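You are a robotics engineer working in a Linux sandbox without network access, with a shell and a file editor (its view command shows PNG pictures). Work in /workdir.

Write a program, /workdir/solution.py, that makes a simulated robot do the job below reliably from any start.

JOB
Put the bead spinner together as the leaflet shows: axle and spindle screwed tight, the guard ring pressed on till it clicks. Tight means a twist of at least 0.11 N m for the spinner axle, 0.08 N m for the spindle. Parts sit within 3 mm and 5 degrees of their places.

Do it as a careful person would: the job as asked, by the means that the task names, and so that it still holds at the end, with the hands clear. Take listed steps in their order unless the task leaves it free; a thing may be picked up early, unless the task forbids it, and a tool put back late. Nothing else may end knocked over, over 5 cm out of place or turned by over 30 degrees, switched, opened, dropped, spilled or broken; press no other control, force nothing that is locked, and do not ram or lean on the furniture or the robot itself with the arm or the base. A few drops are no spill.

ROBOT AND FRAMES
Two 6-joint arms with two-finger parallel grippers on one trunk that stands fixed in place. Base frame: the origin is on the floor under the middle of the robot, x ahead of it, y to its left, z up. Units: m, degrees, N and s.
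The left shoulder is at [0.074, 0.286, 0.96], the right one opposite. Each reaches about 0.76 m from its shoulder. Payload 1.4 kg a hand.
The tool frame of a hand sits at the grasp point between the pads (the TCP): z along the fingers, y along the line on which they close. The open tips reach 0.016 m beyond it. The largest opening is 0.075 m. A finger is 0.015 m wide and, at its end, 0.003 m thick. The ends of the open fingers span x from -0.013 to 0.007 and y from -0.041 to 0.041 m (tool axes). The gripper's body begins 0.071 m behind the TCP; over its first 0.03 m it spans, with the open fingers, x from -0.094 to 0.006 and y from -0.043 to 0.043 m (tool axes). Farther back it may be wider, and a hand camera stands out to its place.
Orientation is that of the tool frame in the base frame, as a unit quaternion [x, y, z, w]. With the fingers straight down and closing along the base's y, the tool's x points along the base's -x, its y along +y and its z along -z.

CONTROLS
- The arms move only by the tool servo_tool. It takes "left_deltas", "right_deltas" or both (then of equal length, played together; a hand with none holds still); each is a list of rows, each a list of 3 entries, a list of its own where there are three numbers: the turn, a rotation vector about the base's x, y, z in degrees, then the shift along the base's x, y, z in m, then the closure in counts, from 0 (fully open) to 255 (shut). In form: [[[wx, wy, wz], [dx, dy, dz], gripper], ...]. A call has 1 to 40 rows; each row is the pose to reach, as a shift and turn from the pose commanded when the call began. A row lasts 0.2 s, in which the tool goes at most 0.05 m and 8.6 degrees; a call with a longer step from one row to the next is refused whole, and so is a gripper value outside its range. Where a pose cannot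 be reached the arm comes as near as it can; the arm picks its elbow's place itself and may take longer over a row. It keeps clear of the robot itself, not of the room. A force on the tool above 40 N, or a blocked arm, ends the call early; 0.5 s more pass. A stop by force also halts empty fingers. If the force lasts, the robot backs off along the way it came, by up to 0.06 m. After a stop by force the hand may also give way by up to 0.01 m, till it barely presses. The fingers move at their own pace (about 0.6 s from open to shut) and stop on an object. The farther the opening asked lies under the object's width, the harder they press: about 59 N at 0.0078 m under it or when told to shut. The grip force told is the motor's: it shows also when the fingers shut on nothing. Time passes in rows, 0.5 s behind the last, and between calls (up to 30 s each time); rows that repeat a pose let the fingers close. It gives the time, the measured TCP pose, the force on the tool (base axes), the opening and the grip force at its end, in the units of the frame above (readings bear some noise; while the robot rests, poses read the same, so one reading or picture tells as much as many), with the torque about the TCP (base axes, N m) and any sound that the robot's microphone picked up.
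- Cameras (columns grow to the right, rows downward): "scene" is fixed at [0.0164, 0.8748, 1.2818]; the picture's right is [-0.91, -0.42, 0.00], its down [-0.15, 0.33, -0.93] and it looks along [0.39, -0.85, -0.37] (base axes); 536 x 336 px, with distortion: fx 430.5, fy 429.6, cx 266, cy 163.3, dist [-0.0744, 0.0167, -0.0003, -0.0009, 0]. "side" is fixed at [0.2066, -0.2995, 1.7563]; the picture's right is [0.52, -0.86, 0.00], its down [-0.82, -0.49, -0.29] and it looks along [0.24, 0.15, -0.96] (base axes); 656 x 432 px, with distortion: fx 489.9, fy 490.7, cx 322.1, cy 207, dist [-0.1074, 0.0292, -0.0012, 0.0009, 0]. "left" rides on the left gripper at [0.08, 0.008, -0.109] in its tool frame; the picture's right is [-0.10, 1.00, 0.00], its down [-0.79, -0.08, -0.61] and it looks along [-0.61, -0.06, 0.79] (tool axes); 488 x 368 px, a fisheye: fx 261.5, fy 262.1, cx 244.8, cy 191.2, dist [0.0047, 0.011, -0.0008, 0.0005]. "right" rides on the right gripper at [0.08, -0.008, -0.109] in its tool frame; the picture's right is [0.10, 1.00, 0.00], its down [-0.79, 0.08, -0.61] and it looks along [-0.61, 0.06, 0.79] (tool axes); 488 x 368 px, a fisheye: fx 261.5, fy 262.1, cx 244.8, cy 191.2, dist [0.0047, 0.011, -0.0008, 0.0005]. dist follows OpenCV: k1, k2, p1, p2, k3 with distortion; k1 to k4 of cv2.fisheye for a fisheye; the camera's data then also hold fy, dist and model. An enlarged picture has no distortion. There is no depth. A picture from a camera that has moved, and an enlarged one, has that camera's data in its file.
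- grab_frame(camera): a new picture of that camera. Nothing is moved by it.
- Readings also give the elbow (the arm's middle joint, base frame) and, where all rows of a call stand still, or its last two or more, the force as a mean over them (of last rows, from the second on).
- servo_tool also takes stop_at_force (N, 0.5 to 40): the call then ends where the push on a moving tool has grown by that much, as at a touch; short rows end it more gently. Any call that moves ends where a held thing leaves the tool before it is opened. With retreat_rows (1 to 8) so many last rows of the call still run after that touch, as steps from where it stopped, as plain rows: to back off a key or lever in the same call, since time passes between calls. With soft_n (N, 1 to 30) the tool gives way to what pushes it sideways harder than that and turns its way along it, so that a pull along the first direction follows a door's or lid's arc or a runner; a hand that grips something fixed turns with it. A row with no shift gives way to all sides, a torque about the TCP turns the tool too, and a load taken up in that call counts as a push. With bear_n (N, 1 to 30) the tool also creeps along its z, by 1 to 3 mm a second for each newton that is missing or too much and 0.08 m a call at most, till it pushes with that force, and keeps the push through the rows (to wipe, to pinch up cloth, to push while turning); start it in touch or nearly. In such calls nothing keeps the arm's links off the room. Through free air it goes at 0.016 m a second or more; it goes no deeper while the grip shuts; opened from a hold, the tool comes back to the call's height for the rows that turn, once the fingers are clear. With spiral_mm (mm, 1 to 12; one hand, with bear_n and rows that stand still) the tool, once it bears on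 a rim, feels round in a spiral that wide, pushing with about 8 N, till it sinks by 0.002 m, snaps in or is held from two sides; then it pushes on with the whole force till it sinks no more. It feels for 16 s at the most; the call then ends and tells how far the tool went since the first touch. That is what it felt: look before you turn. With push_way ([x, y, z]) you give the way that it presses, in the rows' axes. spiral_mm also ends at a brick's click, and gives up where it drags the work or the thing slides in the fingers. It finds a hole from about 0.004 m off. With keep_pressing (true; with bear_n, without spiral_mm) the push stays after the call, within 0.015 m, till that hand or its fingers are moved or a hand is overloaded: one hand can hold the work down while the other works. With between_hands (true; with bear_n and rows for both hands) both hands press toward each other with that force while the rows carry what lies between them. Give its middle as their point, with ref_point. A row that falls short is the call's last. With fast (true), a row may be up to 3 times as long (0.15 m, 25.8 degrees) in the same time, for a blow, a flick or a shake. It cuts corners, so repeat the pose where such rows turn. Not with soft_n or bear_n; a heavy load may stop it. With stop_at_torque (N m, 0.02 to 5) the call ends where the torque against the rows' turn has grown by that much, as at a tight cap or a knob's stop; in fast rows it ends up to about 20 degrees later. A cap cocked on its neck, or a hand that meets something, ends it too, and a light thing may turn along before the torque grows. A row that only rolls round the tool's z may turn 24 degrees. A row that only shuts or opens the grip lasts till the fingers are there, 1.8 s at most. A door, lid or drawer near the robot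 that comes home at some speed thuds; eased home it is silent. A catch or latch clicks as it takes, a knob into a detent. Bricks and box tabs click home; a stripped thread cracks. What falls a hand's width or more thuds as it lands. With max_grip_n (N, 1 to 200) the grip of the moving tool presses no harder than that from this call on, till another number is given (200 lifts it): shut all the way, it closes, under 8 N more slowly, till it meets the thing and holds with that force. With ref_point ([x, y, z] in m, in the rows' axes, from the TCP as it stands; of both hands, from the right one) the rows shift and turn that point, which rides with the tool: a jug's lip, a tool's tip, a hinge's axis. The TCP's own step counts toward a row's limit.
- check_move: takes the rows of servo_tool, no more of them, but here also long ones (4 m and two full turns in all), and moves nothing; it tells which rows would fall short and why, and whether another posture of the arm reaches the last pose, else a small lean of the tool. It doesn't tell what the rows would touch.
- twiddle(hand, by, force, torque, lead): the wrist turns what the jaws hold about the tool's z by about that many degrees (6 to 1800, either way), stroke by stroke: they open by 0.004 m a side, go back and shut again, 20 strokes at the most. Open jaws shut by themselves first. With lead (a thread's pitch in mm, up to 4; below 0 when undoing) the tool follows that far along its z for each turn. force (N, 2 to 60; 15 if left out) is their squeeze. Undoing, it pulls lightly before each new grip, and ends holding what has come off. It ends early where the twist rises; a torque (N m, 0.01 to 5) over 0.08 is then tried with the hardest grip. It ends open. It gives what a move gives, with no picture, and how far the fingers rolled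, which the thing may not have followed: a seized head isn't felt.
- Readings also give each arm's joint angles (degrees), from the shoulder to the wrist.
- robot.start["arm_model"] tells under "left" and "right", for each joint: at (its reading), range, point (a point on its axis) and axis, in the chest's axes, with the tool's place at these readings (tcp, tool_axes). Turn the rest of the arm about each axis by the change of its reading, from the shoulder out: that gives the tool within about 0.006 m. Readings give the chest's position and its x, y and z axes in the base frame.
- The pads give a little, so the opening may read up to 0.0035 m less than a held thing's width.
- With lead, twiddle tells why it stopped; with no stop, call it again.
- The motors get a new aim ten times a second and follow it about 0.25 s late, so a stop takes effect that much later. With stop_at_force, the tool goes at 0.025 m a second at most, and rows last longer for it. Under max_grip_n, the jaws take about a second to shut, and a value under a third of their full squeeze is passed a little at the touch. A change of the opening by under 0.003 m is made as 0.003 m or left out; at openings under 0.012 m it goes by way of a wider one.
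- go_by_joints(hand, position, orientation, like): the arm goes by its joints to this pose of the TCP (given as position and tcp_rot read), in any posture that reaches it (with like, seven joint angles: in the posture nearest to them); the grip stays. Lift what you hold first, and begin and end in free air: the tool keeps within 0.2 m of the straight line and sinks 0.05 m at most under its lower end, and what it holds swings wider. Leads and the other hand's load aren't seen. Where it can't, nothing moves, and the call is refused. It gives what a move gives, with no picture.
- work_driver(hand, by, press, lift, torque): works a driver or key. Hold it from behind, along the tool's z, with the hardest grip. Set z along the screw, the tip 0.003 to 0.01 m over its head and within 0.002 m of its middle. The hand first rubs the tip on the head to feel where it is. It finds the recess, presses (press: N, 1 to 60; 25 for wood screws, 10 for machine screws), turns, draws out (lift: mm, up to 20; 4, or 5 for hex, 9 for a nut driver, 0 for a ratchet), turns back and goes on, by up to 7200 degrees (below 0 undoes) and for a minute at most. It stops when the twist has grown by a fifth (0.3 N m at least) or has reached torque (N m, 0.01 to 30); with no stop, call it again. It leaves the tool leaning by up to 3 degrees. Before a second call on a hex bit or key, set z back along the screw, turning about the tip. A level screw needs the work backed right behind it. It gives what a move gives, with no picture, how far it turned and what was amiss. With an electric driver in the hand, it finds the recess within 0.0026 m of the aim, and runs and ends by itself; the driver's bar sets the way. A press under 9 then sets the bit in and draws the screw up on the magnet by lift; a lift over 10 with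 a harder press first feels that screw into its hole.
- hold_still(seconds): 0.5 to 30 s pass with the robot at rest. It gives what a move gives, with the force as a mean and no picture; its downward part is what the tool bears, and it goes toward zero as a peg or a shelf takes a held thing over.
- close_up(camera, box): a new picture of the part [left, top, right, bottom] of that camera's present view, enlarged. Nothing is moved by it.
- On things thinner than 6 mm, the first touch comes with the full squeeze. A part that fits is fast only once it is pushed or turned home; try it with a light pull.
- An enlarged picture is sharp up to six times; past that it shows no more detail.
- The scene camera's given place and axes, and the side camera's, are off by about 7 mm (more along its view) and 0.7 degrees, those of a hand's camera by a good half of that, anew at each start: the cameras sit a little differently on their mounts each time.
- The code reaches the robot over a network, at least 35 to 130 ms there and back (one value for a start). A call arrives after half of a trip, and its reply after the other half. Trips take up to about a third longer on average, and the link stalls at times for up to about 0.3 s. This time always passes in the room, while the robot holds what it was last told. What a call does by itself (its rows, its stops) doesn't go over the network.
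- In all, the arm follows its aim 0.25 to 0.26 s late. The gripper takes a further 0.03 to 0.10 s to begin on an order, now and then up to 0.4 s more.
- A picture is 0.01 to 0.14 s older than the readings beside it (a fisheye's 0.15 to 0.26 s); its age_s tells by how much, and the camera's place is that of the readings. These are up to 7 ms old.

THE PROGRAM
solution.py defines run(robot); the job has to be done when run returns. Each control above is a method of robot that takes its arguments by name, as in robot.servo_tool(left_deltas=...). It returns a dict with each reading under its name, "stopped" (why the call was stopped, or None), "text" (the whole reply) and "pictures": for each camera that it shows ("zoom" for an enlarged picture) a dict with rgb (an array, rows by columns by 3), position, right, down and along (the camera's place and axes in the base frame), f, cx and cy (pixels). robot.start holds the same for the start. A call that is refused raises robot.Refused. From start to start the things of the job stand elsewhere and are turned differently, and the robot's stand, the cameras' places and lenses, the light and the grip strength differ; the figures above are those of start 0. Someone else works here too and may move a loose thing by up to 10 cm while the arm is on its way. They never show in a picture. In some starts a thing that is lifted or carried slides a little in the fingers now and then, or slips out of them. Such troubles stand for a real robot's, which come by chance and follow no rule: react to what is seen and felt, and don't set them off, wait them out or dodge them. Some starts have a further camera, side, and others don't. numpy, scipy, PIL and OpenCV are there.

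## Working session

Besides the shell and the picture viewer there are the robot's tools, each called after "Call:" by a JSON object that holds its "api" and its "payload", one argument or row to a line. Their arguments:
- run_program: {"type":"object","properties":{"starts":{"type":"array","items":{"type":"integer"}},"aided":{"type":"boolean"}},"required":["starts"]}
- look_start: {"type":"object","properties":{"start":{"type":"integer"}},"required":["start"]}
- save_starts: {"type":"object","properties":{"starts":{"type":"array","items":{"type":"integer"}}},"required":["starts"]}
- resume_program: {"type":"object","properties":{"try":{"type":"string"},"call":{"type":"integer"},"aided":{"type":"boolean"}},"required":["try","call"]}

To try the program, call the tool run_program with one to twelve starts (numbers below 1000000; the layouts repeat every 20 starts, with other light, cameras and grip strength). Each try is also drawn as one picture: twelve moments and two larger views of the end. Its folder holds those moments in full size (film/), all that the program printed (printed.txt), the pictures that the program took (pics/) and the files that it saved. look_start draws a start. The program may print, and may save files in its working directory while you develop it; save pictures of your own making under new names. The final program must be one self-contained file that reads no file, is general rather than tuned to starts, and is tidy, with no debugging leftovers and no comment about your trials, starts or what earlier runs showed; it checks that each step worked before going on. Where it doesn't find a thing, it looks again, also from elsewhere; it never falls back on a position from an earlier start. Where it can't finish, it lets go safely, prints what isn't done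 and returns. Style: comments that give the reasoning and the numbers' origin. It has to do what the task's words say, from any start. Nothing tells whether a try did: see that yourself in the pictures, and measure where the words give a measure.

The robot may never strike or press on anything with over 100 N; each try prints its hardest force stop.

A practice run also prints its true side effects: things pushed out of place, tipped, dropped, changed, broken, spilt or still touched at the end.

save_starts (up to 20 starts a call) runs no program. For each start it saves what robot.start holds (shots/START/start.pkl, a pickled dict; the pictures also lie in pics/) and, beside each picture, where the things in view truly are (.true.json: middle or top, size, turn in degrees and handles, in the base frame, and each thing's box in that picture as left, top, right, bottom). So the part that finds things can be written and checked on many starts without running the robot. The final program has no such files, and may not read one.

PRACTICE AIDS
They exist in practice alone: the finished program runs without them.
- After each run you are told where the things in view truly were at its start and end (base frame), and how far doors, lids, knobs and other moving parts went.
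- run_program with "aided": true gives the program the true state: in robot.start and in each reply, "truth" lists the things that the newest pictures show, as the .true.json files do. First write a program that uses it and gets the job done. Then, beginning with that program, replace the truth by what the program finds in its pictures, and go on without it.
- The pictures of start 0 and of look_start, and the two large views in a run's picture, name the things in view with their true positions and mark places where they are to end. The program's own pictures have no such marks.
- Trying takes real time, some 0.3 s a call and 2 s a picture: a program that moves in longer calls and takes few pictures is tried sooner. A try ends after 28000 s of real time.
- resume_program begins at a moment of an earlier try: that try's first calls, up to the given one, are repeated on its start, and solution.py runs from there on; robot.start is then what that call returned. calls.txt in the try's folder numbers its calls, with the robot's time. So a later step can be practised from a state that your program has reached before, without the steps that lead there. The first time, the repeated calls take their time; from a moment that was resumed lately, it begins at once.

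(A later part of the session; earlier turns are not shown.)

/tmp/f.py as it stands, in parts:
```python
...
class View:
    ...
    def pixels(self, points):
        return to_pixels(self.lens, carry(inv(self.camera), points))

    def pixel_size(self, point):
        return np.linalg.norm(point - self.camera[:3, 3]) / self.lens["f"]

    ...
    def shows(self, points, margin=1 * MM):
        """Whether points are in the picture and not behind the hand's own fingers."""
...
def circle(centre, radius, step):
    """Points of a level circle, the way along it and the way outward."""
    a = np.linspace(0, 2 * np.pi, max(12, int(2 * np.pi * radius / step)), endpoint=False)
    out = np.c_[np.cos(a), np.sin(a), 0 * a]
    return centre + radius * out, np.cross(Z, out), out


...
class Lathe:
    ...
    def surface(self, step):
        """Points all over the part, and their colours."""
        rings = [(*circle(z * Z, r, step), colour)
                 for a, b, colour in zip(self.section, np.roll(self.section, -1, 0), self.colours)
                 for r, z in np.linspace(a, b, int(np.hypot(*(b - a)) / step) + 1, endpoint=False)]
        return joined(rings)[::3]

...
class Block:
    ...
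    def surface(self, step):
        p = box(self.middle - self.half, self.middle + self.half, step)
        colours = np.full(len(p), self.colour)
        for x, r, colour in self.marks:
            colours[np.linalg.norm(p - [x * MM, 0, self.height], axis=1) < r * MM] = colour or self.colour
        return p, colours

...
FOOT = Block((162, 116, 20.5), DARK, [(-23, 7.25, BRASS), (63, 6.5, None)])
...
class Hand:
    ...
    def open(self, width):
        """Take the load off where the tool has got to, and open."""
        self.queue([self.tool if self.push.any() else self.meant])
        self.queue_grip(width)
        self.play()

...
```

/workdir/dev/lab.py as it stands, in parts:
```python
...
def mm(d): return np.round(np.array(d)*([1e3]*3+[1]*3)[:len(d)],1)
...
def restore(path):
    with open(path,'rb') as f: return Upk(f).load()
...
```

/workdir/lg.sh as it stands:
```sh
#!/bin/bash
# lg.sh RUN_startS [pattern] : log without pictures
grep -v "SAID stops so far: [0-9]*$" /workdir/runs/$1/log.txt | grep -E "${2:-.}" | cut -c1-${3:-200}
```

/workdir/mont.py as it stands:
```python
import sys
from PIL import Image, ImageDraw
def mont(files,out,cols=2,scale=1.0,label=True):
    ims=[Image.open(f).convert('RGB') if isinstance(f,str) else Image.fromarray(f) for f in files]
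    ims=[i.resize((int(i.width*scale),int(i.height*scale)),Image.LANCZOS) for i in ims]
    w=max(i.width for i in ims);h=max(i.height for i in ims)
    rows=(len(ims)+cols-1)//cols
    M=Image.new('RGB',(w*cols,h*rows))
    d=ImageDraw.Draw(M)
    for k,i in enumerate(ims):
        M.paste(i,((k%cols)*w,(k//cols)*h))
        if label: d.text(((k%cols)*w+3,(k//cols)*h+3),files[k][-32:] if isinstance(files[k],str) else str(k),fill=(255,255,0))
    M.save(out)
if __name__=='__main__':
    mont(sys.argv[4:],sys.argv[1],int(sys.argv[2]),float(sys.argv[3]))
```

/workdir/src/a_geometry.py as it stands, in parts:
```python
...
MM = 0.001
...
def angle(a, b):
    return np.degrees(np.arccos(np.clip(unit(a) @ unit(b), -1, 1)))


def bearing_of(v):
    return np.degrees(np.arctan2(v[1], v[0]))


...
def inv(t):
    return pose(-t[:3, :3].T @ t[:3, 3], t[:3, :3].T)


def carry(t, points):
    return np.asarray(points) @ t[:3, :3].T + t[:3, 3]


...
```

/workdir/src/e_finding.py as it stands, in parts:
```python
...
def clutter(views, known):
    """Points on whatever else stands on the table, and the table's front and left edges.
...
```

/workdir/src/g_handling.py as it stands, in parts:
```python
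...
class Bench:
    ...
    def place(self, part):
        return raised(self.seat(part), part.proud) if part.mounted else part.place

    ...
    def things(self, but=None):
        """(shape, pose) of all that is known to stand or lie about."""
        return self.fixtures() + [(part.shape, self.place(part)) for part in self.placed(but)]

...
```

View /workdir/v/a.png

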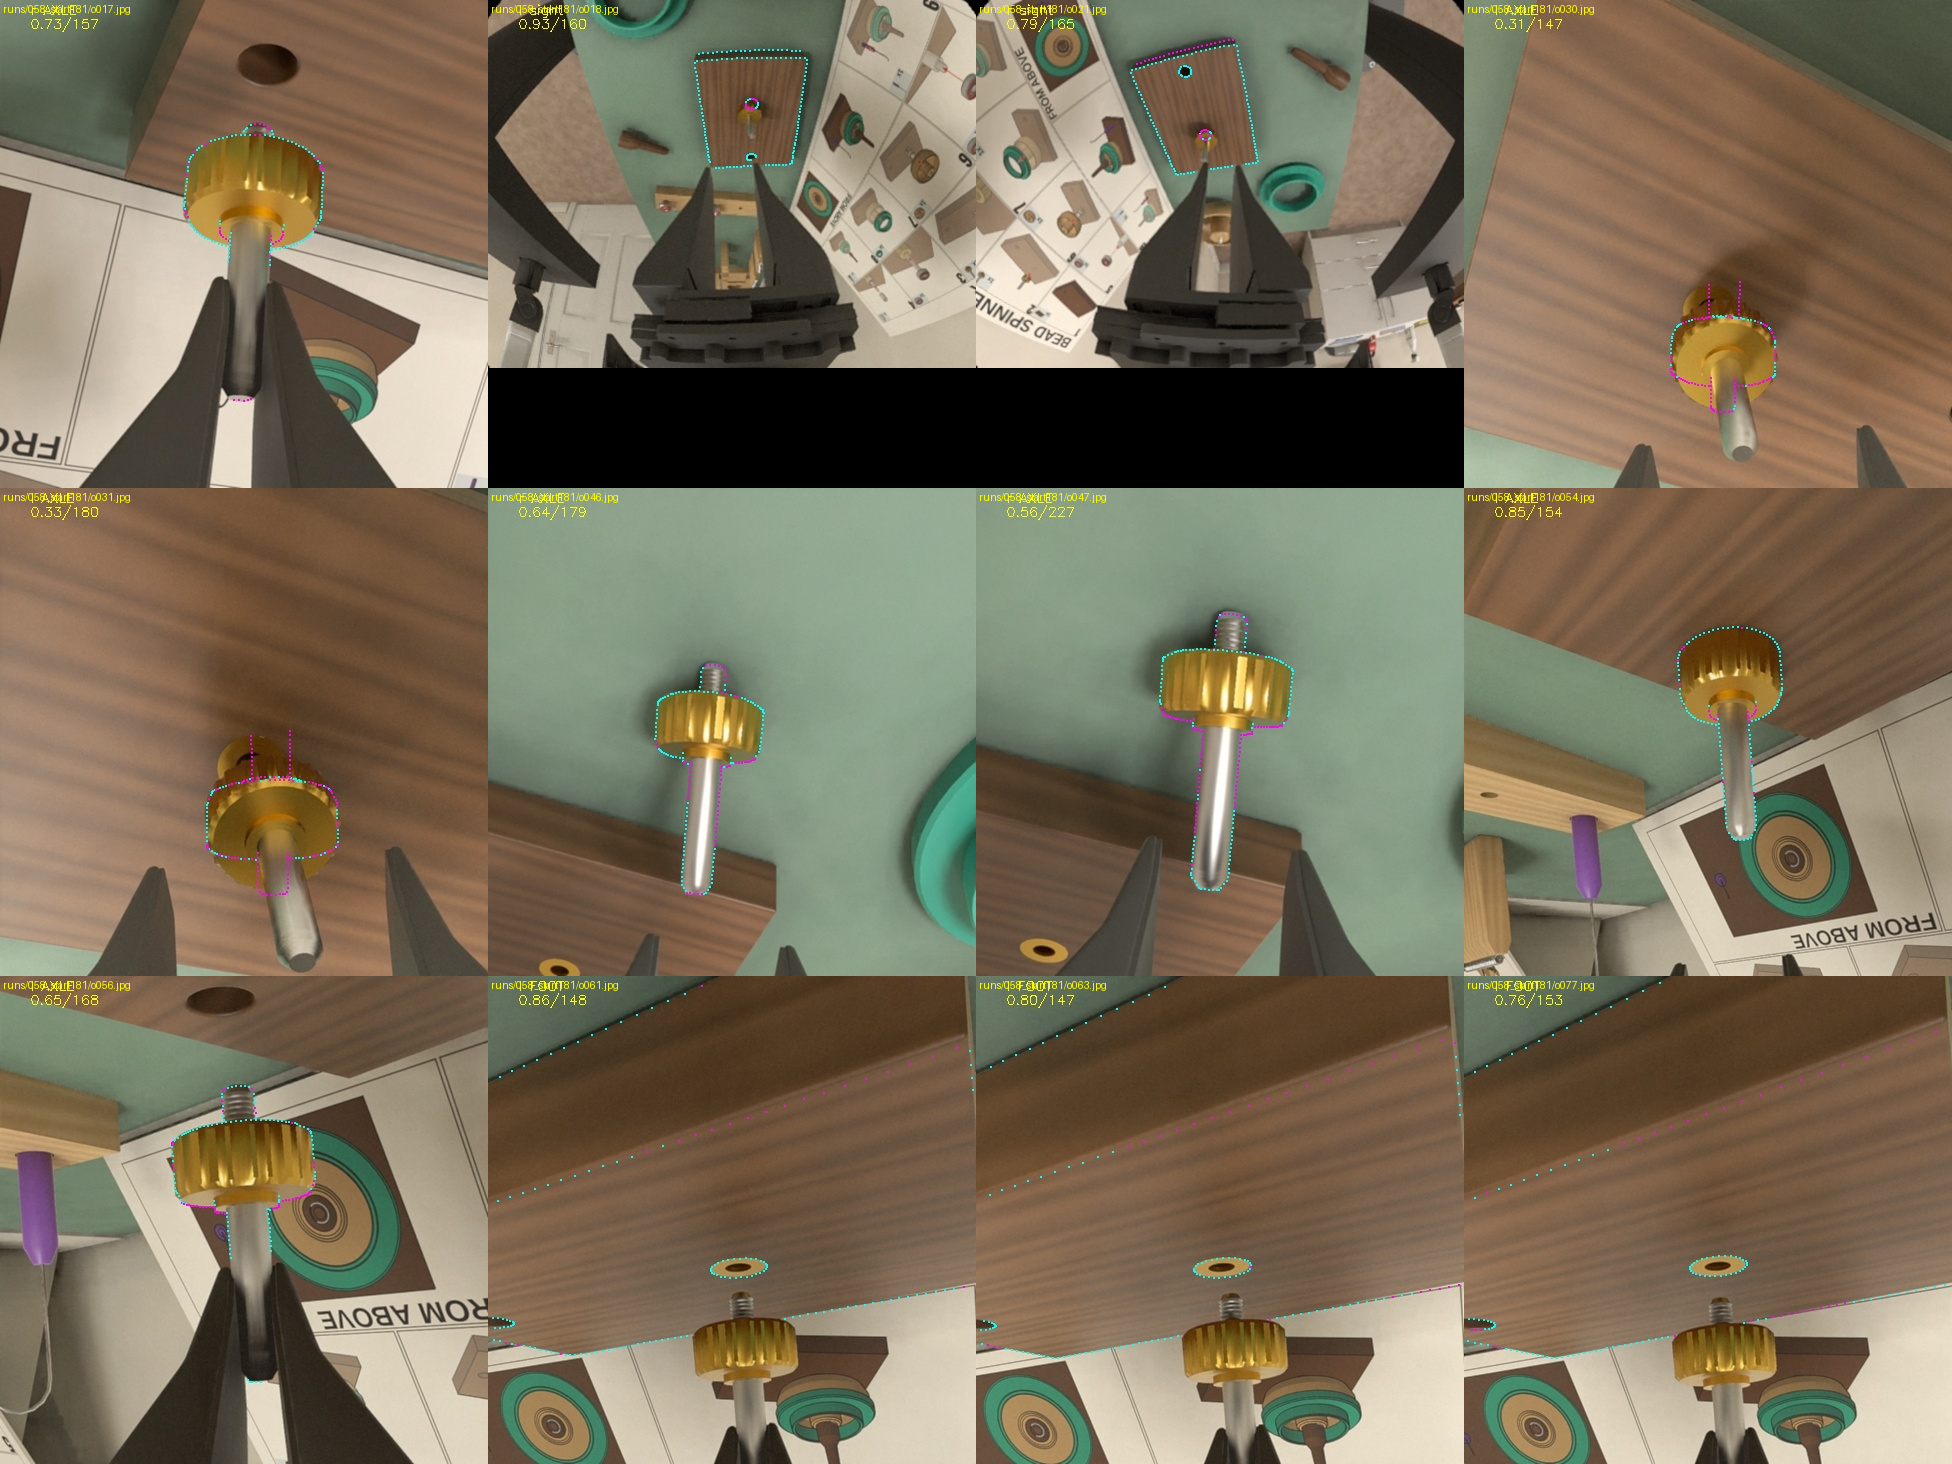

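```bash
cd /workdir; cat dev/off.py; cat > dev/t40.py <<'E'
exec(open('/workdir/dev/off.py').read())
import sys
run=sys.argv[1]
for k in map(int,sys.argv[2:]):
    d=restore('/workdir/runs/%s/fit%03d.pkl'%(run,k))
    T=d['truth'];p=d['pose']
    s=''
    for n in('spinner axle','spinner foot'):
        for t in T.get(n,[]): s+=' %s %s y%s t%s z%s'%(n[-4:],t['centre'],t['yaw'],t['tilt'],t['foot_top_z'])
    if d['shape'] is FOOT: print(k,d['tag'],'insert',mm(carry(p,[-.023,0,.0205])),'ctr',mm(p[:3,3]),round(bearing_of(p[:3,0]),1),'tilt',np.round(p[:2,2]*57.3,1),s)
    else: print(k,d['tag'],'tip',mm(p[:3,3]),'mid',mm(carry(p,d['shape'].middle)),'tilt',np.round(p[:2,2]*57.3,1),s, 'held',mm((inv(d['tool'])@p)[:3,3]),np.round(angle((inv(d['tool'])@p)[:3,2],-Z),1))
E
python dev/t40.py 058_start181 $(seq 54 77)
```

```text
# offline helpers
import glob,sys,os,pickle
sys.path.insert(0,'/workdir');os.chdir('/workdir')
for f in sorted(glob.glob('/workdir/src/[a-z]_*.py'))+['/workdir/dev/lab.py']: exec(compile(open(f).read(),f,'exec'))
from mont import mont
def viewof(e): return View(e['lens'],e['tint'],e['tool'],e['mount'],e['opening'])
def refit(path):
    e=restore(path);return Fit(viewof(e),e['shape'],e['guess'],e['spread'],e['covers'])
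54 l AXLE tip [520.  -93.3 756.1] mid [519.7 -93.1 783.2] tilt [-0.7  0.4]  axle [0.515, -0.098, 0.779] y-51.0 t0 z[0.752, 0.806] foot [0.51, -0.037, 0.75] y-86.0 t0 z[0.74, 0.761] held [75.   5.3 63.4] 54.4
55 l AXLE tip [519.5 -93.7 755.3] mid [519.2 -93.6 782.4] tilt [-0.7  0.4]  axle [0.515, -0.098, 0.779] y-51.0 t0 z[0.752, 0.806] foot [0.51, -0.037, 0.75] y-86.0 t0 z[0.74, 0.761] held [48.9 -1.6 45. ] 54.1
56 l AXLE tip [516.1 -91.8 783.3] mid [516.6 -91.8 810.4] tilt [ 1.2 -0. ]  axle [0.513, -0.095, 0.806] y-51.0 t1 z[0.778, 0.834] foot [0.51, -0.037, 0.75] y-86.0 t0 z[0.74, 0.761] held [32.3  0.2 32.8] 54.9
57 l sight insert [509.   -8.9 760.6] ctr [510.8 -31.8 740.1] -85.4 tilt [ 0.2 -0.1]  axle [0.505, -0.014, 0.816] y-27.0 t1 z[0.789, 0.844] foot [0.51, -0.037, 0.75] y-86.0 t0 z[0.74, 0.761]
58 l AXLE tip [506.   -9.4 789.5] mid [505.9  -9.6 816.6] tilt [-0.3 -0.4]  axle [0.505, -0.014, 0.816] y-27.0 t1 z[0.789, 0.844] foot [0.51, -0.037, 0.75] y-86.0 t0 z[0.74, 0.761] held [32.3  0.2 32.9] 54.9
59 l FOOT insert [510.1  -9.3 761.2] ctr [511.9 -32.2 740.7] -85.2 tilt [ 0.2 -0.2]  axle [0.508, -0.013, 0.818] y-27.0 t1 z[0.791, 0.846] foot [0.51, -0.037, 0.75] y-86.0 t0 z[0.74, 0.761]
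60 l AXLE tip [509.4  -8.4 791.6] mid [509.3  -8.4 818.7] tilt [-0.1  0.1]  axle [0.508, -0.013, 0.818] y-27.0 t1 z[0.791, 0.846] foot [0.51, -0.037, 0.75] y-86.0 t0 z[0.74, 0.761] held [32.3  0.3 32.9] 54.8
61 l FOOT insert [511.  -10.2 761.7] ctr [512.7 -33.  741.1] -85.6 tilt [-0.  -0.2]  axle [0.508, -0.014, 0.795] y-27.0 t0 z[0.768, 0.823] foot [0.51, -0.037, 0.75] y-86.0 t0 z[0.74, 0.761]
62 l AXLE tip [510.5  -9.2 767.4] mid [510.6  -9.4 794.5] tilt [ 0.2 -0.4]  axle [0.51, -0.012, 0.792] y-27.0 t0 z[0.765, 0.819] foot [0.51, -0.037, 0.75] y-86.0 t0 z[0.74, 0.761] held [32.3  0.3 32.9] 54.9
63 l FOOT insert [510.3 -11.8 762.4] ctr [512.  -34.7 741.9] -85.8 tilt [-0.2 -0.1]  axle [0.509, -0.013, 0.795] y-27.0 t0 z[0.768, 0.823] foot [0.51, -0.037, 0.75] y-86.0 t0 z[0.74, 0.761]
64 l AXLE tip [510.9 -12.  768.8] mid [511.1 -12.  795.9] tilt [ 0.3 -0.1]  axle [0.51, -0.015, 0.793] y-27.0 t0 z[0.766, 0.821] foot [0.51, -0.037, 0.75] y-86.0 t0 z[0.74, 0.761] held [32.3  0.3 32.8] 55.0
65 l FOOT insert [511.1 -11.6 763.3] ctr [512.8 -34.5 742.7] -85.8 tilt [-0.2 -0.1]  axle [0.508, -0.014, 0.794] y-27.0 t0 z[0.767, 0.821] foot [0.51, -0.037, 0.75] y-86.0 t0 z[0.74, 0.761]
66 l AXLE tip [508.8 -10.4 767.2] mid [508.7 -10.3 794.3] tilt [-0.2  0. ]  axle [0.507, -0.014, 0.791] y-27.0 t0 z[0.764, 0.819] foot [0.51, -0.037, 0.75] y-86.0 t0 z[0.74, 0.761] held [32.3  0.3 32.8] 55.1
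67 l FOOT insert [511.6 -11.1 763.4] ctr [513.4 -34.  742.9] -85.6 tilt [-0.2 -0. ]  axle [0.509, -0.015, 0.796] y-27.0 t0 z[0.769, 0.824] foot [0.51, -0.037, 0.75] y-86.0 t0 z[0.74, 0.761]
68 l AXLE tip [511.5  -9.4 764.8] mid [511.8  -9.6 791.9] tilt [ 0.5 -0.5]  axle [0.51, -0.013, 0.789] y-27.0 t1 z[0.762, 0.816] foot [0.51, -0.037, 0.75] y-86.0 t0 z[0.74, 0.761] held [32.3  0.3 32.9] 54.9
69 l FOOT insert [510.9 -12.1 763.7] ctr [512.6 -35.1 743.3] -85.7 tilt [-0.1  0.2]  axle [0.511, -0.014, 0.797] y-27.0 t0 z[0.769, 0.824] foot [0.51, -0.037, 0.75] y-86.0 t0 z[0.74, 0.761]
70 l AXLE tip [506.1 -10.4 766.1] mid [506.4 -10.6 793.2] tilt [ 0.5 -0.3]  axle [0.504, -0.014, 0.79] y-28.0 t1 z[0.763, 0.817] foot [0.51, -0.037, 0.75] y-86.0 t0 z[0.74, 0.761] held [32.3  0.3 32.9] 55.0
71 l FOOT insert [511.8 -10.9 763.7] ctr [513.7 -33.9 743.2] -85.4 tilt [-0.2  0. ]  axle [0.509, -0.017, 0.797] y-28.0 t0 z[0.769, 0.824] foot [0.51, -0.037, 0.75] y-86.0 t0 z[0.74, 0.761]
72 l AXLE tip [513.6 -11.9 772.3] mid [513.5 -11.8 799.4] tilt [-0.3  0.4]  axle [0.511, -0.015, 0.796] y-28.0 t1 z[0.769, 0.824] foot [0.51, -0.037, 0.75] y-86.0 t0 z[0.74, 0.761] held [32.5  0.3 32.6] 55.2
73 l FOOT insert [511.4 -11.3 763.2] ctr [513.2 -34.3 742.8] -85.5 tilt [-0.1  0.1]  axle [0.51, -0.014, 0.797] y-28.0 t0 z[0.77, 0.824] foot [0.51, -0.037, 0.75] y-86.0 t0 z[0.74, 0.761]
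74 l AXLE tip [508.6 -11.5 767.4] mid [508.6 -11.5 794.5] tilt [-0. -0.]  axle [0.507, -0.014, 0.792] y-28.0 t0 z[0.764, 0.819] foot [0.51, -0.037, 0.75] y-86.0 t0 z[0.74, 0.761] held [32.4  0.3 32.7] 55.1
75 l FOOT insert [512.1 -10.1 763.3] ctr [514.  -33.  742.8] -85.3 tilt [-0.1  0.1]  axle [0.51, -0.017, 0.798] y-28.0 t1 z[0.77, 0.825] foot [0.51, -0.037, 0.75] y-86.0 t0 z[0.74, 0.761]
76 l AXLE tip [511.3  -9.9 768. ] mid [511.5  -9.9 795.1] tilt [ 0.4 -0.1]  axle [0.509, -0.014, 0.792] y-28.0 t0 z[0.765, 0.819] foot [0.51, -0.037, 0.75] y-86.0 t0 z[0.74, 0.761] held [32.4  0.3 32.7] 55.1
77 l FOOT insert [512.3 -10.  763.3] ctr [514.2 -33.  742.9] -85.3 tilt [-0.1  0.1]  axle [0.509, -0.014, 0.796] y-28.0 t0 z[0.769, 0.823] foot [0.51, -0.037, 0.75] y-86.0 t0 z[0.74, 0.761]
```

```bash
cd /workdir; for s in 180 182 183 184 185 186 187 188 189 190 191; do echo "== $s"; ./lg.sh 058_start$s "DROPPED|TROUBLE|INSPECTED|FOUND" 150 | awk 'NR>1' | sed -e 's/\[(.*//' -e 's/FOUND foot.*rack \[[^]]*\]/FOUND/' | cut -c1-150 | head -16; done
```

```text
== 180
  20   51.9 INSPECTED axle [ 562.3 -364.4  753. ] 102 89 T:r axle [0.556, -0.364] y120 t90 z0.74
  33   69.7 TROUBLE the hand has no room to put the axle in 
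  35   71.9 TROUBLE the hand has no room to put the axle in 
  42   83.3 INSPECTED axle [ 401.  -355.6  750.1] 62 104 T:r axle [0.398, -0.359] y99 t105 z0.728
  46   91.8 INSPECTED axle [ 401.9 -359.4  750.1] 61 104 T:r axle [0.398, -0.359] y99 t105 z0.728
  65  122.5 INSPECTED axle [ 417.1 -376.1  750.1] 85 104 T:r axle [0.414, -0.379] y52 t105 z0.729
 212  424.2 DROPPED first bearing 5 9 [ 510.1 -140.7  824.1] T:earing [0.481, -0.247] y85 t0 z0.765 T:earing [0.502, -0.177] y-61 t180 z0.74
 212  424.2 TROUBLE test drop 
 228  455.7 FOUND earing (511, -173, 743, 0, 0) sleeve (447, -240, 773, 0, 0) earing (489, -243, 768, 0, 0
 230  470.8 INSPECTED first bearing [ 508.7 -175.   743.5] 0 0 T:earing [0.481, -0.247] y85 t0 z0.765 T:earing [0.502, -0.177] y-61 t180 z0.74
 230  470.8 TROUBLE no arm has room at the first bearing 
 233  486.0 INSPECTED first bearing [ 506.8 -170.4  743.5] 0 0 T:earing [0.481, -0.247] y85 t0 z0.765 T:earing [0.502, -0.177] y-61 t180 z0.74
 233  486.0 TROUBLE no arm has room at the first bearing 
 236  500.9 INSPECTED first bearing [ 511.8 -177.1  743.5] 0 0 T:earing [0.481, -0.247] y85 t0 z0.765 T:earing [0.502, -0.177] y-61 t180 z0.74
 236  500.9 TROUBLE no arm has room at the first bearing 
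 251  539.5 FOUND earing (513, -174, 743, 0, 0) sleeve (447, -240, 773, 0, 0) earing (490, -245, 768, 0, 0
== 182
  20   52.3 INSPECTED axle [ 326.3 -268.6  753. ] -7 89 T:r axle [0.324, -0.274] y11 t90 z0.74
 168  371.4 FOUND earing (277, -207, 768, 0, 0) sleeve (318, -210, 773, 0, 0) earing (361, -208, 768, 0, 0
 174  397.8 INSPECTED first bearing [ 277.5 -213.2  764. ] 0 0 T:earing [0.358, -0.206] y94 t0 z0.765 T:earing [0.274, -0.211] y94 t0 z0.765
 225  469.0 DROPPED sleeve 3 13 [ 332.1 -181.1  816.4] T:sleeve [0.288, -0.001] y71 t0 z0.74
 225  469.0 TROUBLE test drop 
 241  499.8 FOUND sleeve (296, -4, 748, 0, 0) earing (364, -212, 768, 0, 0) bowl (444, 172, 769, 0, 0) d r
 243  517.2 INSPECTED sleeve [293.5  -0.8 748. ] 0 0 T:sleeve [0.288, -0.001] y71 t0 z0.74
 243  517.2 TROUBLE no arm has room at the sleeve 
 246  556.6 INSPECTED sleeve [292.2  -0.  748. ] 0 0 T:sleeve [0.288, -0.001] y71 t0 z0.74
 246  556.6 TROUBLE no arm has room at the sleeve 
 250  600.0 INSPECTED sleeve [291.7  -6.1 748. ] 0 0 T:sleeve [0.288, -0.001] y71 t0 z0.74
 260  617.7 TROUBLE the left hand has met something 
 274  641.2 FOUND sleeve (296, -5, 748, 0, 0) earing (365, -212, 768, 0, 0) bowl (444, 171, 769, 0, 0) d r
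 277  657.5 INSPECTED sleeve [292.5  -6.6 748. ] 0 0 T:sleeve [0.288, -0.001] y71 t0 z0.74
 345  749.5 INSPECTED spindle [244.3 -43.  749.9] 29 96 T:pindle [0.237, -0.042] y90 t97 z0.731
 360  775.7 INSPECTED spindle [ 269.9 -120.6  749.9] -45 96 T:pindle [0.264, -0.118] y14 t97 z0.732
== 183
  20   51.9 INSPECTED axle [ 292.7 -161.8  753. ] -155 89 T:r axle [0.291, -0.169] y-137 t90 z0.74
  36   81.4 INSPECTED axle [ 317.1 -158.   750.1] 127 104 T:r axle [0.312, -0.159] y60 t105 z0.726
  45   99.0 TROUBLE stopped in row 6 (right hand): the held thing left the tool; the commanded pose is now the measured one 
  61  134.4 FOUND axle (312, -151, 750, 123, 104) earing (329, -281, 768, 0, 0) sleeve (372, -279, 773, 
  63  153.6 INSPECTED axle [ 313.9 -151.8  750.1] 128 104 T:r axle [0.31, -0.154] y49 t105 z0.726
 237  497.2 DROPPED first bearing 4 11 [ 369.4 -227.1  816.4] T:earing [0.412, -0.28] y90 t0 z0.765 T:earing [0.367, -0.227] y68 t0 z0.74
 237  497.2 TROUBLE test drop 
 253  528.0 FOUND earing (368, -225, 743, 0, 0) sleeve (369, -276, 773, 0, 0) earing (414, -275, 768, 0,
 255  540.9 INSPECTED first bearing [ 367.3 -224.   743.5] 0 0 T:earing [0.412, -0.28] y90 t0 z0.765 T:earing [0.367, -0.227] y68 t0 z0.74
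 332  646.0 DROPPED second bearing 5 7 [ 442.5 -150.2  832.2] T:earing [0.443, -0.154] y116 t0 z0.761 T:earing [0.441, -0.12] y150 t0 z0.774
 332  646.0 TROUBLE test drop 
 348  679.0 FOUND earing None bowl (484, 41, 769, 0, 0) d ring (339, 63, 752, 0, 0) pindle (369, -384, 7
 362  714.7 FOUND earing None bowl (484, 40, 769, 0, 0) d ring (339, 63, 752, 0, 0) pindle (369, -384, 7
 362  714.7 TROUBLE the second bearing is not to be seen 
 376  751.7 FOUND earing None bowl (485, 41, 769, 0, 0) d ring (339, 63, 752, 0, 0) pindle (369, -384, 7
 390  787.9 FOUND earing None bowl (484, 41, 769, 0, 0) d ring (339, 65, 752, 0, 0) pindle (369, -384, 7
== 184
  20   54.3 INSPECTED axle [ 490.2 -326.6  753. ] -33 89 T:r axle [0.484, -0.325] y-15 t90 z0.74
  24   60.2 TROUBLE the axle is not where it should be 
  39   90.8 FOUND axle (491, -386, 753, -125, 89) earing (434, -229, 768, 0, 0) sleeve (474, -234, 773, 
  41  109.8 INSPECTED axle [ 490.7 -384.3  753. ] -128 89 T:r axle [0.485, -0.38] y129 t91 z0.739
  56  134.7 INSPECTED axle [ 415.8 -382.7  750.1] -113 104 T:r axle [0.411, -0.382] y136 t105 z0.726
 188  436.2 DROPPED first bearing 5 8 [ 518.9 -135.5  828.5] T:earing [0.512, -0.23] y90 t0 z0.765 T:earing [0.511, -0.134] y119 t0 z0.761
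 188  436.2 TROUBLE test drop 
 204  469.1 FOUND earing None sleeve (476, -232, 773, 0, 0) earing (516, -231, 768, 0, 0) bowl (579, 110
 218  507.2 FOUND earing None sleeve (477, -233, 773, 0, 0) earing (521, -234, 768, 0, 0) bowl (579, 110
 218  507.2 TROUBLE the first bearing is not to be seen 
 232  544.7 FOUND earing None sleeve (476, -234, 773, 0, 0) earing (520, -229, 768, 0, 0) bowl (577, 110
 236  562.4 TROUBLE the left arm fell short 
 238  565.1 TROUBLE the left arm fell short 
 251  589.1 FOUND earing None sleeve (476, -235, 773, 0, 0) earing (520, -231, 768, 0, 0) bowl (578, 109
 265  626.6 FOUND earing None sleeve (475, -235, 773, 0, 0) earing None bowl (578, 109, 769, 0, 0) d ring 
 279  664.8 FOUND earing None sleeve (478, -235, 773, 0, 0) earing (519, -236, 768, 0, 0) bowl (580, 108
== 185
  20   54.5 INSPECTED axle [ 418.2 -181.8  753. ] 52 89 T:r axle [0.422, -0.192] y69 t90 z0.74
 146  348.2 DROPPED first bearing 2 11 [ 394.8 -260.7  809.1] T:earing [0.456, -0.271] y95 t0 z0.765 T:earing [0.4, -0.261] y100 t0 z0.758
 146  348.2 TROUBLE test drop 
 162  382.1 FOUND earing (399, -256, 743, 0, 0) sleeve (410, -272, 773, 0, 0) earing (451, -269, 768, 0, 0
 168  408.2 INSPECTED first bearing [ 394.  -257.6  758.5] 0 0 T:earing [0.456, -0.271] y95 t0 z0.765 T:earing [0.4, -0.261] y100 t0 z0.758
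 168  408.2 TROUBLE no arm has room at the first bearing 
 175  457.0 INSPECTED first bearing [ 394.1 -259.9  758.5] 0 0 T:earing [0.456, -0.271] y95 t0 z0.765 T:earing [0.4, -0.261] y100 t0 z0.758
 175  457.0 TROUBLE no arm has room at the first bearing 
 182  500.1 INSPECTED first bearing [ 393.9 -262.4  758.5] 0 0 T:earing [0.456, -0.271] y95 t0 z0.765 T:earing [0.4, -0.261] y100 t0 z0.758
 182  500.1 TROUBLE no arm has room at the first bearing 
 197  562.3 FOUND earing (398, -262, 764, 0, 0) sleeve (412, -276, 773, 0, 0) earing (453, -271, 768, 0, 0
 203  586.1 INSPECTED first bearing [ 396.2 -260.9  758.5] 0 0 T:earing [0.456, -0.271] y95 t0 z0.765 T:earing [0.4, -0.261] y100 t0 z0.758
 203  586.1 TROUBLE no arm has room at the first bearing 
 210  631.5 INSPECTED first bearing [ 395.5 -258.2  758.5] 0 0 T:earing [0.456, -0.271] y95 t0 z0.765 T:earing [0.4, -0.261] y100 t0 z0.758
 210  631.5 TROUBLE no arm has room at the first bearing 
 217  676.4 INSPECTED first bearing [ 394.6 -263.3  758.5] 0 0 T:earing [0.456, -0.271] y95 t0 z0.765 T:earing [0.4, -0.261] y100 t0 z0.758
== 186
  18   48.8 INSPECTED axle [ 286.4 -216.6  750.1] -78 104 T:r axle [0.283, -0.22] y40 t105 z0.726
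  35   84.4 INSPECTED axle [ 290.6 -177.1  750.1] 127 104 T:r axle [0.286, -0.179] y-132 t105 z0.726
  52  111.3 INSPECTED axle [ 287.4 -179.2  750.1] 120 104 T:r axle [0.282, -0.181] y-139 t105 z0.726
 183  422.6 DROPPED first bearing 8 10 [ 392.4 -102.3  835.1] T:earing [0.363, -0.273] y89 t0 z0.765 T:earing [0.39, -0.103] y39 t0 z0.761
 183  422.6 TROUBLE test drop 
 199  455.9 FOUND earing None sleeve (326, -270, 773, 0, 0) earing None bowl (364, 73, 769, 0, 0) d ring
 213  496.4 FOUND earing None sleeve (328, -268, 773, 0, 0) earing (371, -268, 768, 0, 0) bowl (371, 73,
 213  496.4 TROUBLE the first bearing is not to be seen 
 227  534.6 FOUND earing None sleeve (327, -271, 773, 0, 0) earing (369, -271, 768, 0, 0) bowl (366, 71,
 241  571.1 FOUND earing None sleeve (328, -271, 773, 0, 0) earing (369, -270, 768, 0, 0) bowl (366, 72,
 241  571.1 TROUBLE the first bearing is not to be seen 
 255  606.5 FOUND earing None sleeve (328, -270, 773, 0, 0) earing (371, -268, 768, 0, 0) bowl (369, 70, 7
 269  642.6 FOUND earing None sleeve (329, -271, 773, 0, 0) earing (371, -271, 768, 0, 0) bowl (369, 70,
 269  642.6 TROUBLE the first bearing is not to be seen 
 283  680.5 FOUND earing None sleeve (329, -272, 773, 0, 0) earing None bowl (368, 70, 769, 0, 0) d ring
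 297  717.6 FOUND earing None sleeve (329, -271, 773, 0, 0) earing (371, -271, 768, 0, 0) bowl (371, 69,
== 187
  18   50.8 INSPECTED axle [ 370.5 -148.3  753. ] 119 89 T:r axle [0.373, -0.147] y137 t90 z0.74
  22   59.8 TROUBLE the axle is not where it should be 
  37   90.8 FOUND axle (398, -198, 750, 114, 104) earing (349, -50, 768, 0, 0) sleeve (391, -56, 773, 0, 0) e
  39  112.1 INSPECTED axle [ 399.1 -197.7  750.1] 115 104 T:r axle [0.403, -0.199] y-159 t105 z0.727
 142  372.9 TROUBLE the left hand has met something 
 192  436.9 DROPPED first bearing 2 8 [380.9 -41.7 812.1] T:earing [0.437, -0.063] y83 t0 z0.765 T:earing [0.385, -0.04] y92 t0 z0.758
 192  436.9 TROUBLE test drop 
 207  465.8 FOUND earing (381, -41, 764, 0, 0) sleeve (392, -59, 773, 0, 0) earing (434, -64, 768, 0, 0) bowl
 213  494.8 INSPECTED first bearing [381.8 -41.2 758.5] 0 0 T:earing [0.437, -0.063] y83 t0 z0.765 T:earing [0.385, -0.04] y92 t0 z0.758
 213  494.8 TROUBLE no arm has room at the first bearing 
 220  530.9 INSPECTED first bearing [382.  -39.7 758.5] 0 0 T:earing [0.437, -0.063] y83 t0 z0.765 T:earing [0.385, -0.04] y92 t0 z0.758
 220  530.9 TROUBLE no arm has room at the first bearing 
 228  569.2 INSPECTED first bearing [380.9 -42.5 758.5] 0 0 T:earing [0.437, -0.063] y83 t0 z0.765 T:earing [0.385, -0.04] y92 t0 z0.758
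 228  569.2 TROUBLE no arm has room at the first bearing 
 242  614.7 FOUND earing (388, -43, 743, 0, 0) sleeve (392, -60, 773, 0, 0) earing None bowl (517, 247, 769, 
 249  647.0 INSPECTED first bearing [378.8 -43.  758.5] 0 0 T:earing [0.437, -0.063] y83 t0 z0.765 T:earing [0.385, -0.04] y92 t0 z0.758
== 188
  18   51.3 INSPECTED axle [ 507.6 -216.1  753. ] -57 89 T:r axle [0.516, -0.21] y-39 t90 z0.74
  33   78.9 INSPECTED axle [ 474.1 -278.5  750.1] 94 104 T:r axle [0.484, -0.277] y28 t105 z0.726
 208  431.3 DROPPED sleeve 6 7 [555.6  16.5 842.5] T:sleeve [0.521, -0.002] y-42 t90 z0.758
 208  431.3 TROUBLE test drop 
 223  459.5 FOUND sleeve (518, -6, 767, 47, 89) earing (504, -121, 768, 0, 0) bowl (578, 221, 769, 0, 0) d
 225  476.8 INSPECTED sleeve [514.4  -4.2 767.5] 47 89 T:sleeve [0.521, -0.002] y-42 t90 z0.758
 225  476.8 TROUBLE no arm has room at the sleeve 
 229  519.0 INSPECTED sleeve [518.6  -7.4 767.5] 47 89 T:sleeve [0.521, -0.002] y-42 t90 z0.758
 229  519.0 TROUBLE no arm has room at the sleeve 
 233  556.9 INSPECTED sleeve [514.2  -4.3 767.5] 48 89 T:sleeve [0.521, -0.002] y-42 t90 z0.758
 233  556.9 TROUBLE no arm has room at the sleeve 
 248  619.5 FOUND sleeve (518, -8, 767, 45, 89) earing (507, -126, 768, 0, 0) bowl (579, 221, 769, 0, 0) d
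 250  635.1 INSPECTED sleeve [515.5  -5.8 767.5] 47 89 T:sleeve [0.521, -0.002] y-42 t90 z0.758
 250  635.1 TROUBLE no arm has room at the sleeve 
 254  677.2 INSPECTED sleeve [518.4  -9.5 767.5] 47 89 T:sleeve [0.521, -0.002] y-42 t90 z0.758
 254  677.2 TROUBLE no arm has room at the sleeve 
== 189
  18   48.7 INSPECTED axle [ 408.8 -175.5  753. ] -55 89 T:r axle [0.404, -0.172] y-36 t90 z0.74
 145  357.6 DROPPED first bearing 2 8 [405.3 -59.3 814. ] T:earing [0.462, -0.08] y90 t0 z0.765 T:earing [0.407, -0.045] y-91 t180 z0.74
 145  357.6 TROUBLE test drop 
 160  388.5 FOUND earing (410, -48, 743, 0, 0) sleeve (421, -82, 773, 0, 0) earing (463, -82, 768, 0, 0) bow
 162  405.1 INSPECTED first bearing [413.9 -47.7 743.5] 0 0 T:earing [0.462, -0.08] y90 t0 z0.765 T:earing [0.407, -0.045] y-91 t180 z0.74
 162  405.1 TROUBLE no arm has room at the first bearing 
 165  440.0 INSPECTED first bearing [408.5 -42.9 743.5] 0 0 T:earing [0.462, -0.08] y90 t0 z0.765 T:earing [0.407, -0.045] y-91 t180 z0.74
 165  440.0 TROUBLE no arm has room at the first bearing 
 168  470.9 INSPECTED first bearing [414.7 -48.6 743.5] 0 0 T:earing [0.462, -0.08] y90 t0 z0.765 T:earing [0.407, -0.045] y-91 t180 z0.74
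 168  470.9 TROUBLE no arm has room at the first bearing 
 183  519.8 FOUND earing (415, -46, 743, 0, 0) sleeve (426, -80, 773, 0, 0) earing (467, -81, 768, 0, 0) bow
 185  533.5 INSPECTED first bearing [410.6 -42.2 743.5] 0 0 T:earing [0.462, -0.08] y90 t0 z0.765 T:earing [0.407, -0.045] y-91 t180 z0.74
 185  533.5 TROUBLE no arm has room at the first bearing 
 188  556.6 INSPECTED first bearing [415.3 -45.9 743.5] 0 0 T:earing [0.462, -0.08] y90 t0 z0.765 T:earing [0.407, -0.045] y-91 t180 z0.74
 188  556.6 TROUBLE no arm has room at the first bearing 
 191  580.1 INSPECTED first bearing [410.1 -41.8 743.5] 0 0 T:earing [0.462, -0.08] y90 t0 z0.765 T:earing [0.407, -0.045] y-91 t180 z0.74
== 190
  18   48.8 INSPECTED axle [330.9 -83.6 753. ] -25 89 T:r axle [0.335, -0.083] y-11 t90 z0.74
 239  457.6 DROPPED second bearing 7 12 [ 442.4 -162.4  823.8] T:earing [0.446, -0.16] y135 t0 z0.761 T:earing [0.459, -0.068] y-157 t0 z0.774
 239  457.6 TROUBLE test drop 
 255  492.0 FOUND earing None bowl (453, 88, 769, 0, 0) d ring (322, 64, 752, 0, 0) pindle (290, -159, 749
 269  529.5 FOUND earing None bowl (453, 88, 769, 0, 0) d ring (323, 65, 752, 0, 0) pindle (290, -159, 749
 269  529.5 TROUBLE the second bearing is not to be seen 
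 283  563.2 FOUND earing None bowl (453, 89, 769, 0, 0) d ring (322, 65, 752, 0, 0) pindle (290, -161, 749
 297  600.4 FOUND earing None bowl (452, 88, 769, 0, 0) d ring (322, 64, 752, 0, 0) pindle (289, -161, 749
 297  600.4 TROUBLE the second bearing is not to be seen 
 311  638.8 FOUND earing None bowl (453, 88, 769, 0, 0) d ring (323, 65, 752, 0, 0) pindle (291, -161, 749
 325  676.1 FOUND earing None bowl (453, 88, 769, 0, 0) d ring (323, 64, 752, 0, 0) pindle (291, -160, 749
 325  676.1 TROUBLE the second bearing is not to be seen 
 339  717.4 FOUND earing None bowl (451, 85, 769, 0, 0) d ring (321, 65, 752, 0, 0) pindle (281, -158, 749
 353  756.0 FOUND earing None bowl (452, 88, 769, 0, 0) d ring (322, 65, 752, 0, 0) pindle (290, -159, 749
 367  792.4 FOUND earing None bowl (453, 88, 769, 0, 0) d ring (323, 65, 752, 0, 0) pindle (289, -160, 749
 367  792.4 TROUBLE the second bearing is not to be seen 
== 191
  18   49.9 INSPECTED axle [287.2  -9.  753. ] 177 89 T:r axle [0.277, -0.007] y-166 t90 z0.74
 206  433.9 FOUND earing (339, -208, 768, 0, 0) bowl (425, 129, 769, 0, 0) d ring (296, 118, 752, 0, 0) pi
 212  462.0 INSPECTED second bearing [ 339.5 -209.4  758.5] 0 0 T:earing [0.333, -0.209] y93 t0 z0.765 T:earing [0.407, -0.036] y-150 t0 z0.774
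 212  462.0 TROUBLE no arm has room at the second bearing 
 219  510.8 INSPECTED second bearing [ 338.5 -207.   758.5] 0 0 T:earing [0.333, -0.209] y93 t0 z0.765 T:earing [0.407, -0.036] y-150 t0 z0.774
 219  510.8 TROUBLE no arm has room at the second bearing 
 226  558.8 INSPECTED second bearing [ 339.2 -206.9  764. ] 0 0 T:earing [0.333, -0.209] y93 t0 z0.765 T:earing [0.407, -0.036] y-150 t0 z0.774
 242  582.9 DROPPED second bearing 2 8 [ 355.9 -180.5  807.9] T:earing [0.35, -0.142] y98 t0 z0.74 T:earing [0.407, -0.036] y-150 t0 z0.774
 242  582.9 TROUBLE test drop 
 258  616.1 FOUND earing (357, -139, 743, 0, 0) bowl (426, 132, 769, 0, 0) d ring (297, 121, 752, 0, 0) pi
 260  628.6 INSPECTED second bearing [ 356.4 -141.2  743.5] 0 0 T:earing [0.35, -0.142] y98 t0 z0.74 T:earing [0.407, -0.036] y-150 t0 z0.774
 291  668.4 INSPECTED spindle [299.  -96.4 749.9] 48 96 T:pindle [0.292, -0.095] y106 t97 z0.731
 306  696.1 INSPECTED spindle [ 268.8 -121.6  749.9] 105 96 T:pindle [0.264, -0.123] y163 t97 z0.731
 355  776.2 DROPPED guard ring 3 9 [312.4 115.3 853.8] T:d ring [0.299, 0.117] y77 t0 z0.74
 355  776.2 TROUBLE test drop 
 371  809.0 FOUND d ring (304, 118, 752, 0, 0) pindle (270, -121, 749, 103, 96) needle (430, -200, 769, 0,
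```

```bash
cd /workdir; cat dev/t15.py | head -30; cat > dev/t41.py <<'E'
exec(open('/workdir/dev/off.py').read())
ims=[]
for s,name in ((180,'first bearing'),(189,'first bearing'),(185,'first bearing'),(188,'sleeve'),(182,'sleeve'),(187,'first bearing')):
    fs=sorted(glob.glob('runs/058_start%d/survey*.pkl'%s),key=lambda f:int(f.split('survey')[1][:-4]))
    for f in fs:
        d=restore(f);job=d['job'];p=[q for q in job.parts if q.name==name][0]
        if p.astray and p.place is not None and abs(p.place[2,3]-.765)>.002: break
    im=np.zeros((630,1060,3),np.uint8)
    def put(P,c):
        for x,y,z in P: cv2.circle(im,(int((0.46-y)*1000),int((0.78-x)*1000)),1,c,-1)
    for x,y,z in job.clutter[np.argsort(job.clutter[:,2])]: cv2.circle(im,(int((0.46-y)*1000),int((0.78-x)*1000)),2,(int(min(255,80+(z-.74)*2000)),0,0),-1)
    for sh,pl in job.things(p): put(carry(pl,sh.surface(4*MM)[0]),(120,120,120))
    put(carry(p.place,p.bulk),(0,255,0))
    m=carry(p.place,p.shape.middle);u,v=int((0.46-m[1])*1000),int((0.78-m[0])*1000)
    im=np.pad(im,((150,150),(150,150),(0,0)))[v:v+300,u:u+300]
    ims.append(cv2.resize(im,None,fx=1.5,fy=1.5))
    best=max(d['views'],key=lambda w:w.shows(m[None])[0]/w.pixel_size(m));uv=np.int32(best.pixels(m))
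    crop=np.pad(best.lens['rgb'],((75,75),(75,75),(0,0)))[uv[1]:uv[1]+150,uv[0]:uv[0]+150]
    ims.append(cv2.resize(crop,(450,450),interpolation=cv2.INTER_CUBIC))
    print(s,f,mm(m))
cv2.imwrite('v/a.png',np.vstack([np.hstack(ims[i:i+4]) for i in range(0,12,4)])[...,::-1])
E
python dev/t41.py
```

```text
exec(open('/workdir/dev/off.py').read())
def hd(tool): return '%d/%d'%(bearing_of(-tool[:3,0]+tool[:3,2]),angle(tool[:3,2],-Z))
def load(path):
    d=restore(path);j=d['job'] if isinstance(d,dict) else d;fresh={p.name:p for p in kit()}
    for p in j.parts: p.__dict__.update({k:v for k,v in fresh[p.name].__dict__.items() if k not in('place','mounted','proud','fast','base','astray')});p.__dict__.setdefault('astray',False);p.base=fresh[p.name].base and j.ring
    j.shunned=[]
    return j
class Stop(Exception): pass
def f_take(s,part,side,tool,held,width,opening):
    out.append('take %s %s rel%d w%d/%d'%(side[0],hd(tool),angle(held[:3,2],-Z),width*1e3,opening*1e3));h=s.hands[side];h.part,h.held=part,held;part.place=None;return h
def f_lay(s,hand,place): out.append('lay %s h%d'%(np.int32(mm(place[:2,3])),bearing_of(place[:3,2])));hand.part.place=place;hand.part=None
def f_put(s,hand,turn,mark,mouth,sink,heights):
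    out.append('put %s tilt%d'%(hd(pose(r=turn)@inv(hand.held)),angle(turn[:,2],Z)));return lambda h:None
def f_go(s,hand,*a): hand.part=None
Bench.take=f_take;Bench.lay_down=f_lay;Bench.put_in=f_put;Bench.let_go=f_go;Bench.check_grip=Bench.inspect=Bench.hand_over=lambda *a:None
def f_leave(s,hand,part,*a): hand.part=None;part.mounted=True
Job.leave=f_leave;Hand.lower=lambda *a:None
if __name__=='__main__':
  for path in sys.argv[1:]:
    j=load(path);out=[];t0=time.time()
    try:
        j.stand_axle_up();j.mount(j.axle,None,9,3.8,(30,8),5.2,5.2)
    except Trouble as e: out.append(str(e))
    print(path[-22:],' | '.join(out),round(time.time()-t0))
180 runs/058_start180/survey3.pkl [ 511.1 -173.2  743.5]
189 runs/058_start189/survey3.pkl [410.  -48.6 743.5]
185 runs/058_start185/survey3.pkl [ 399.  -256.2  743.5]
188 runs/058_start188/survey3.pkl [518.1  -6.4 767.5]
182 runs/058_start182/survey4.pkl [296.2  -4.7 748. ]
187 runs/058_start187/survey4.pkl [381.8 -41.7 764. ]
```

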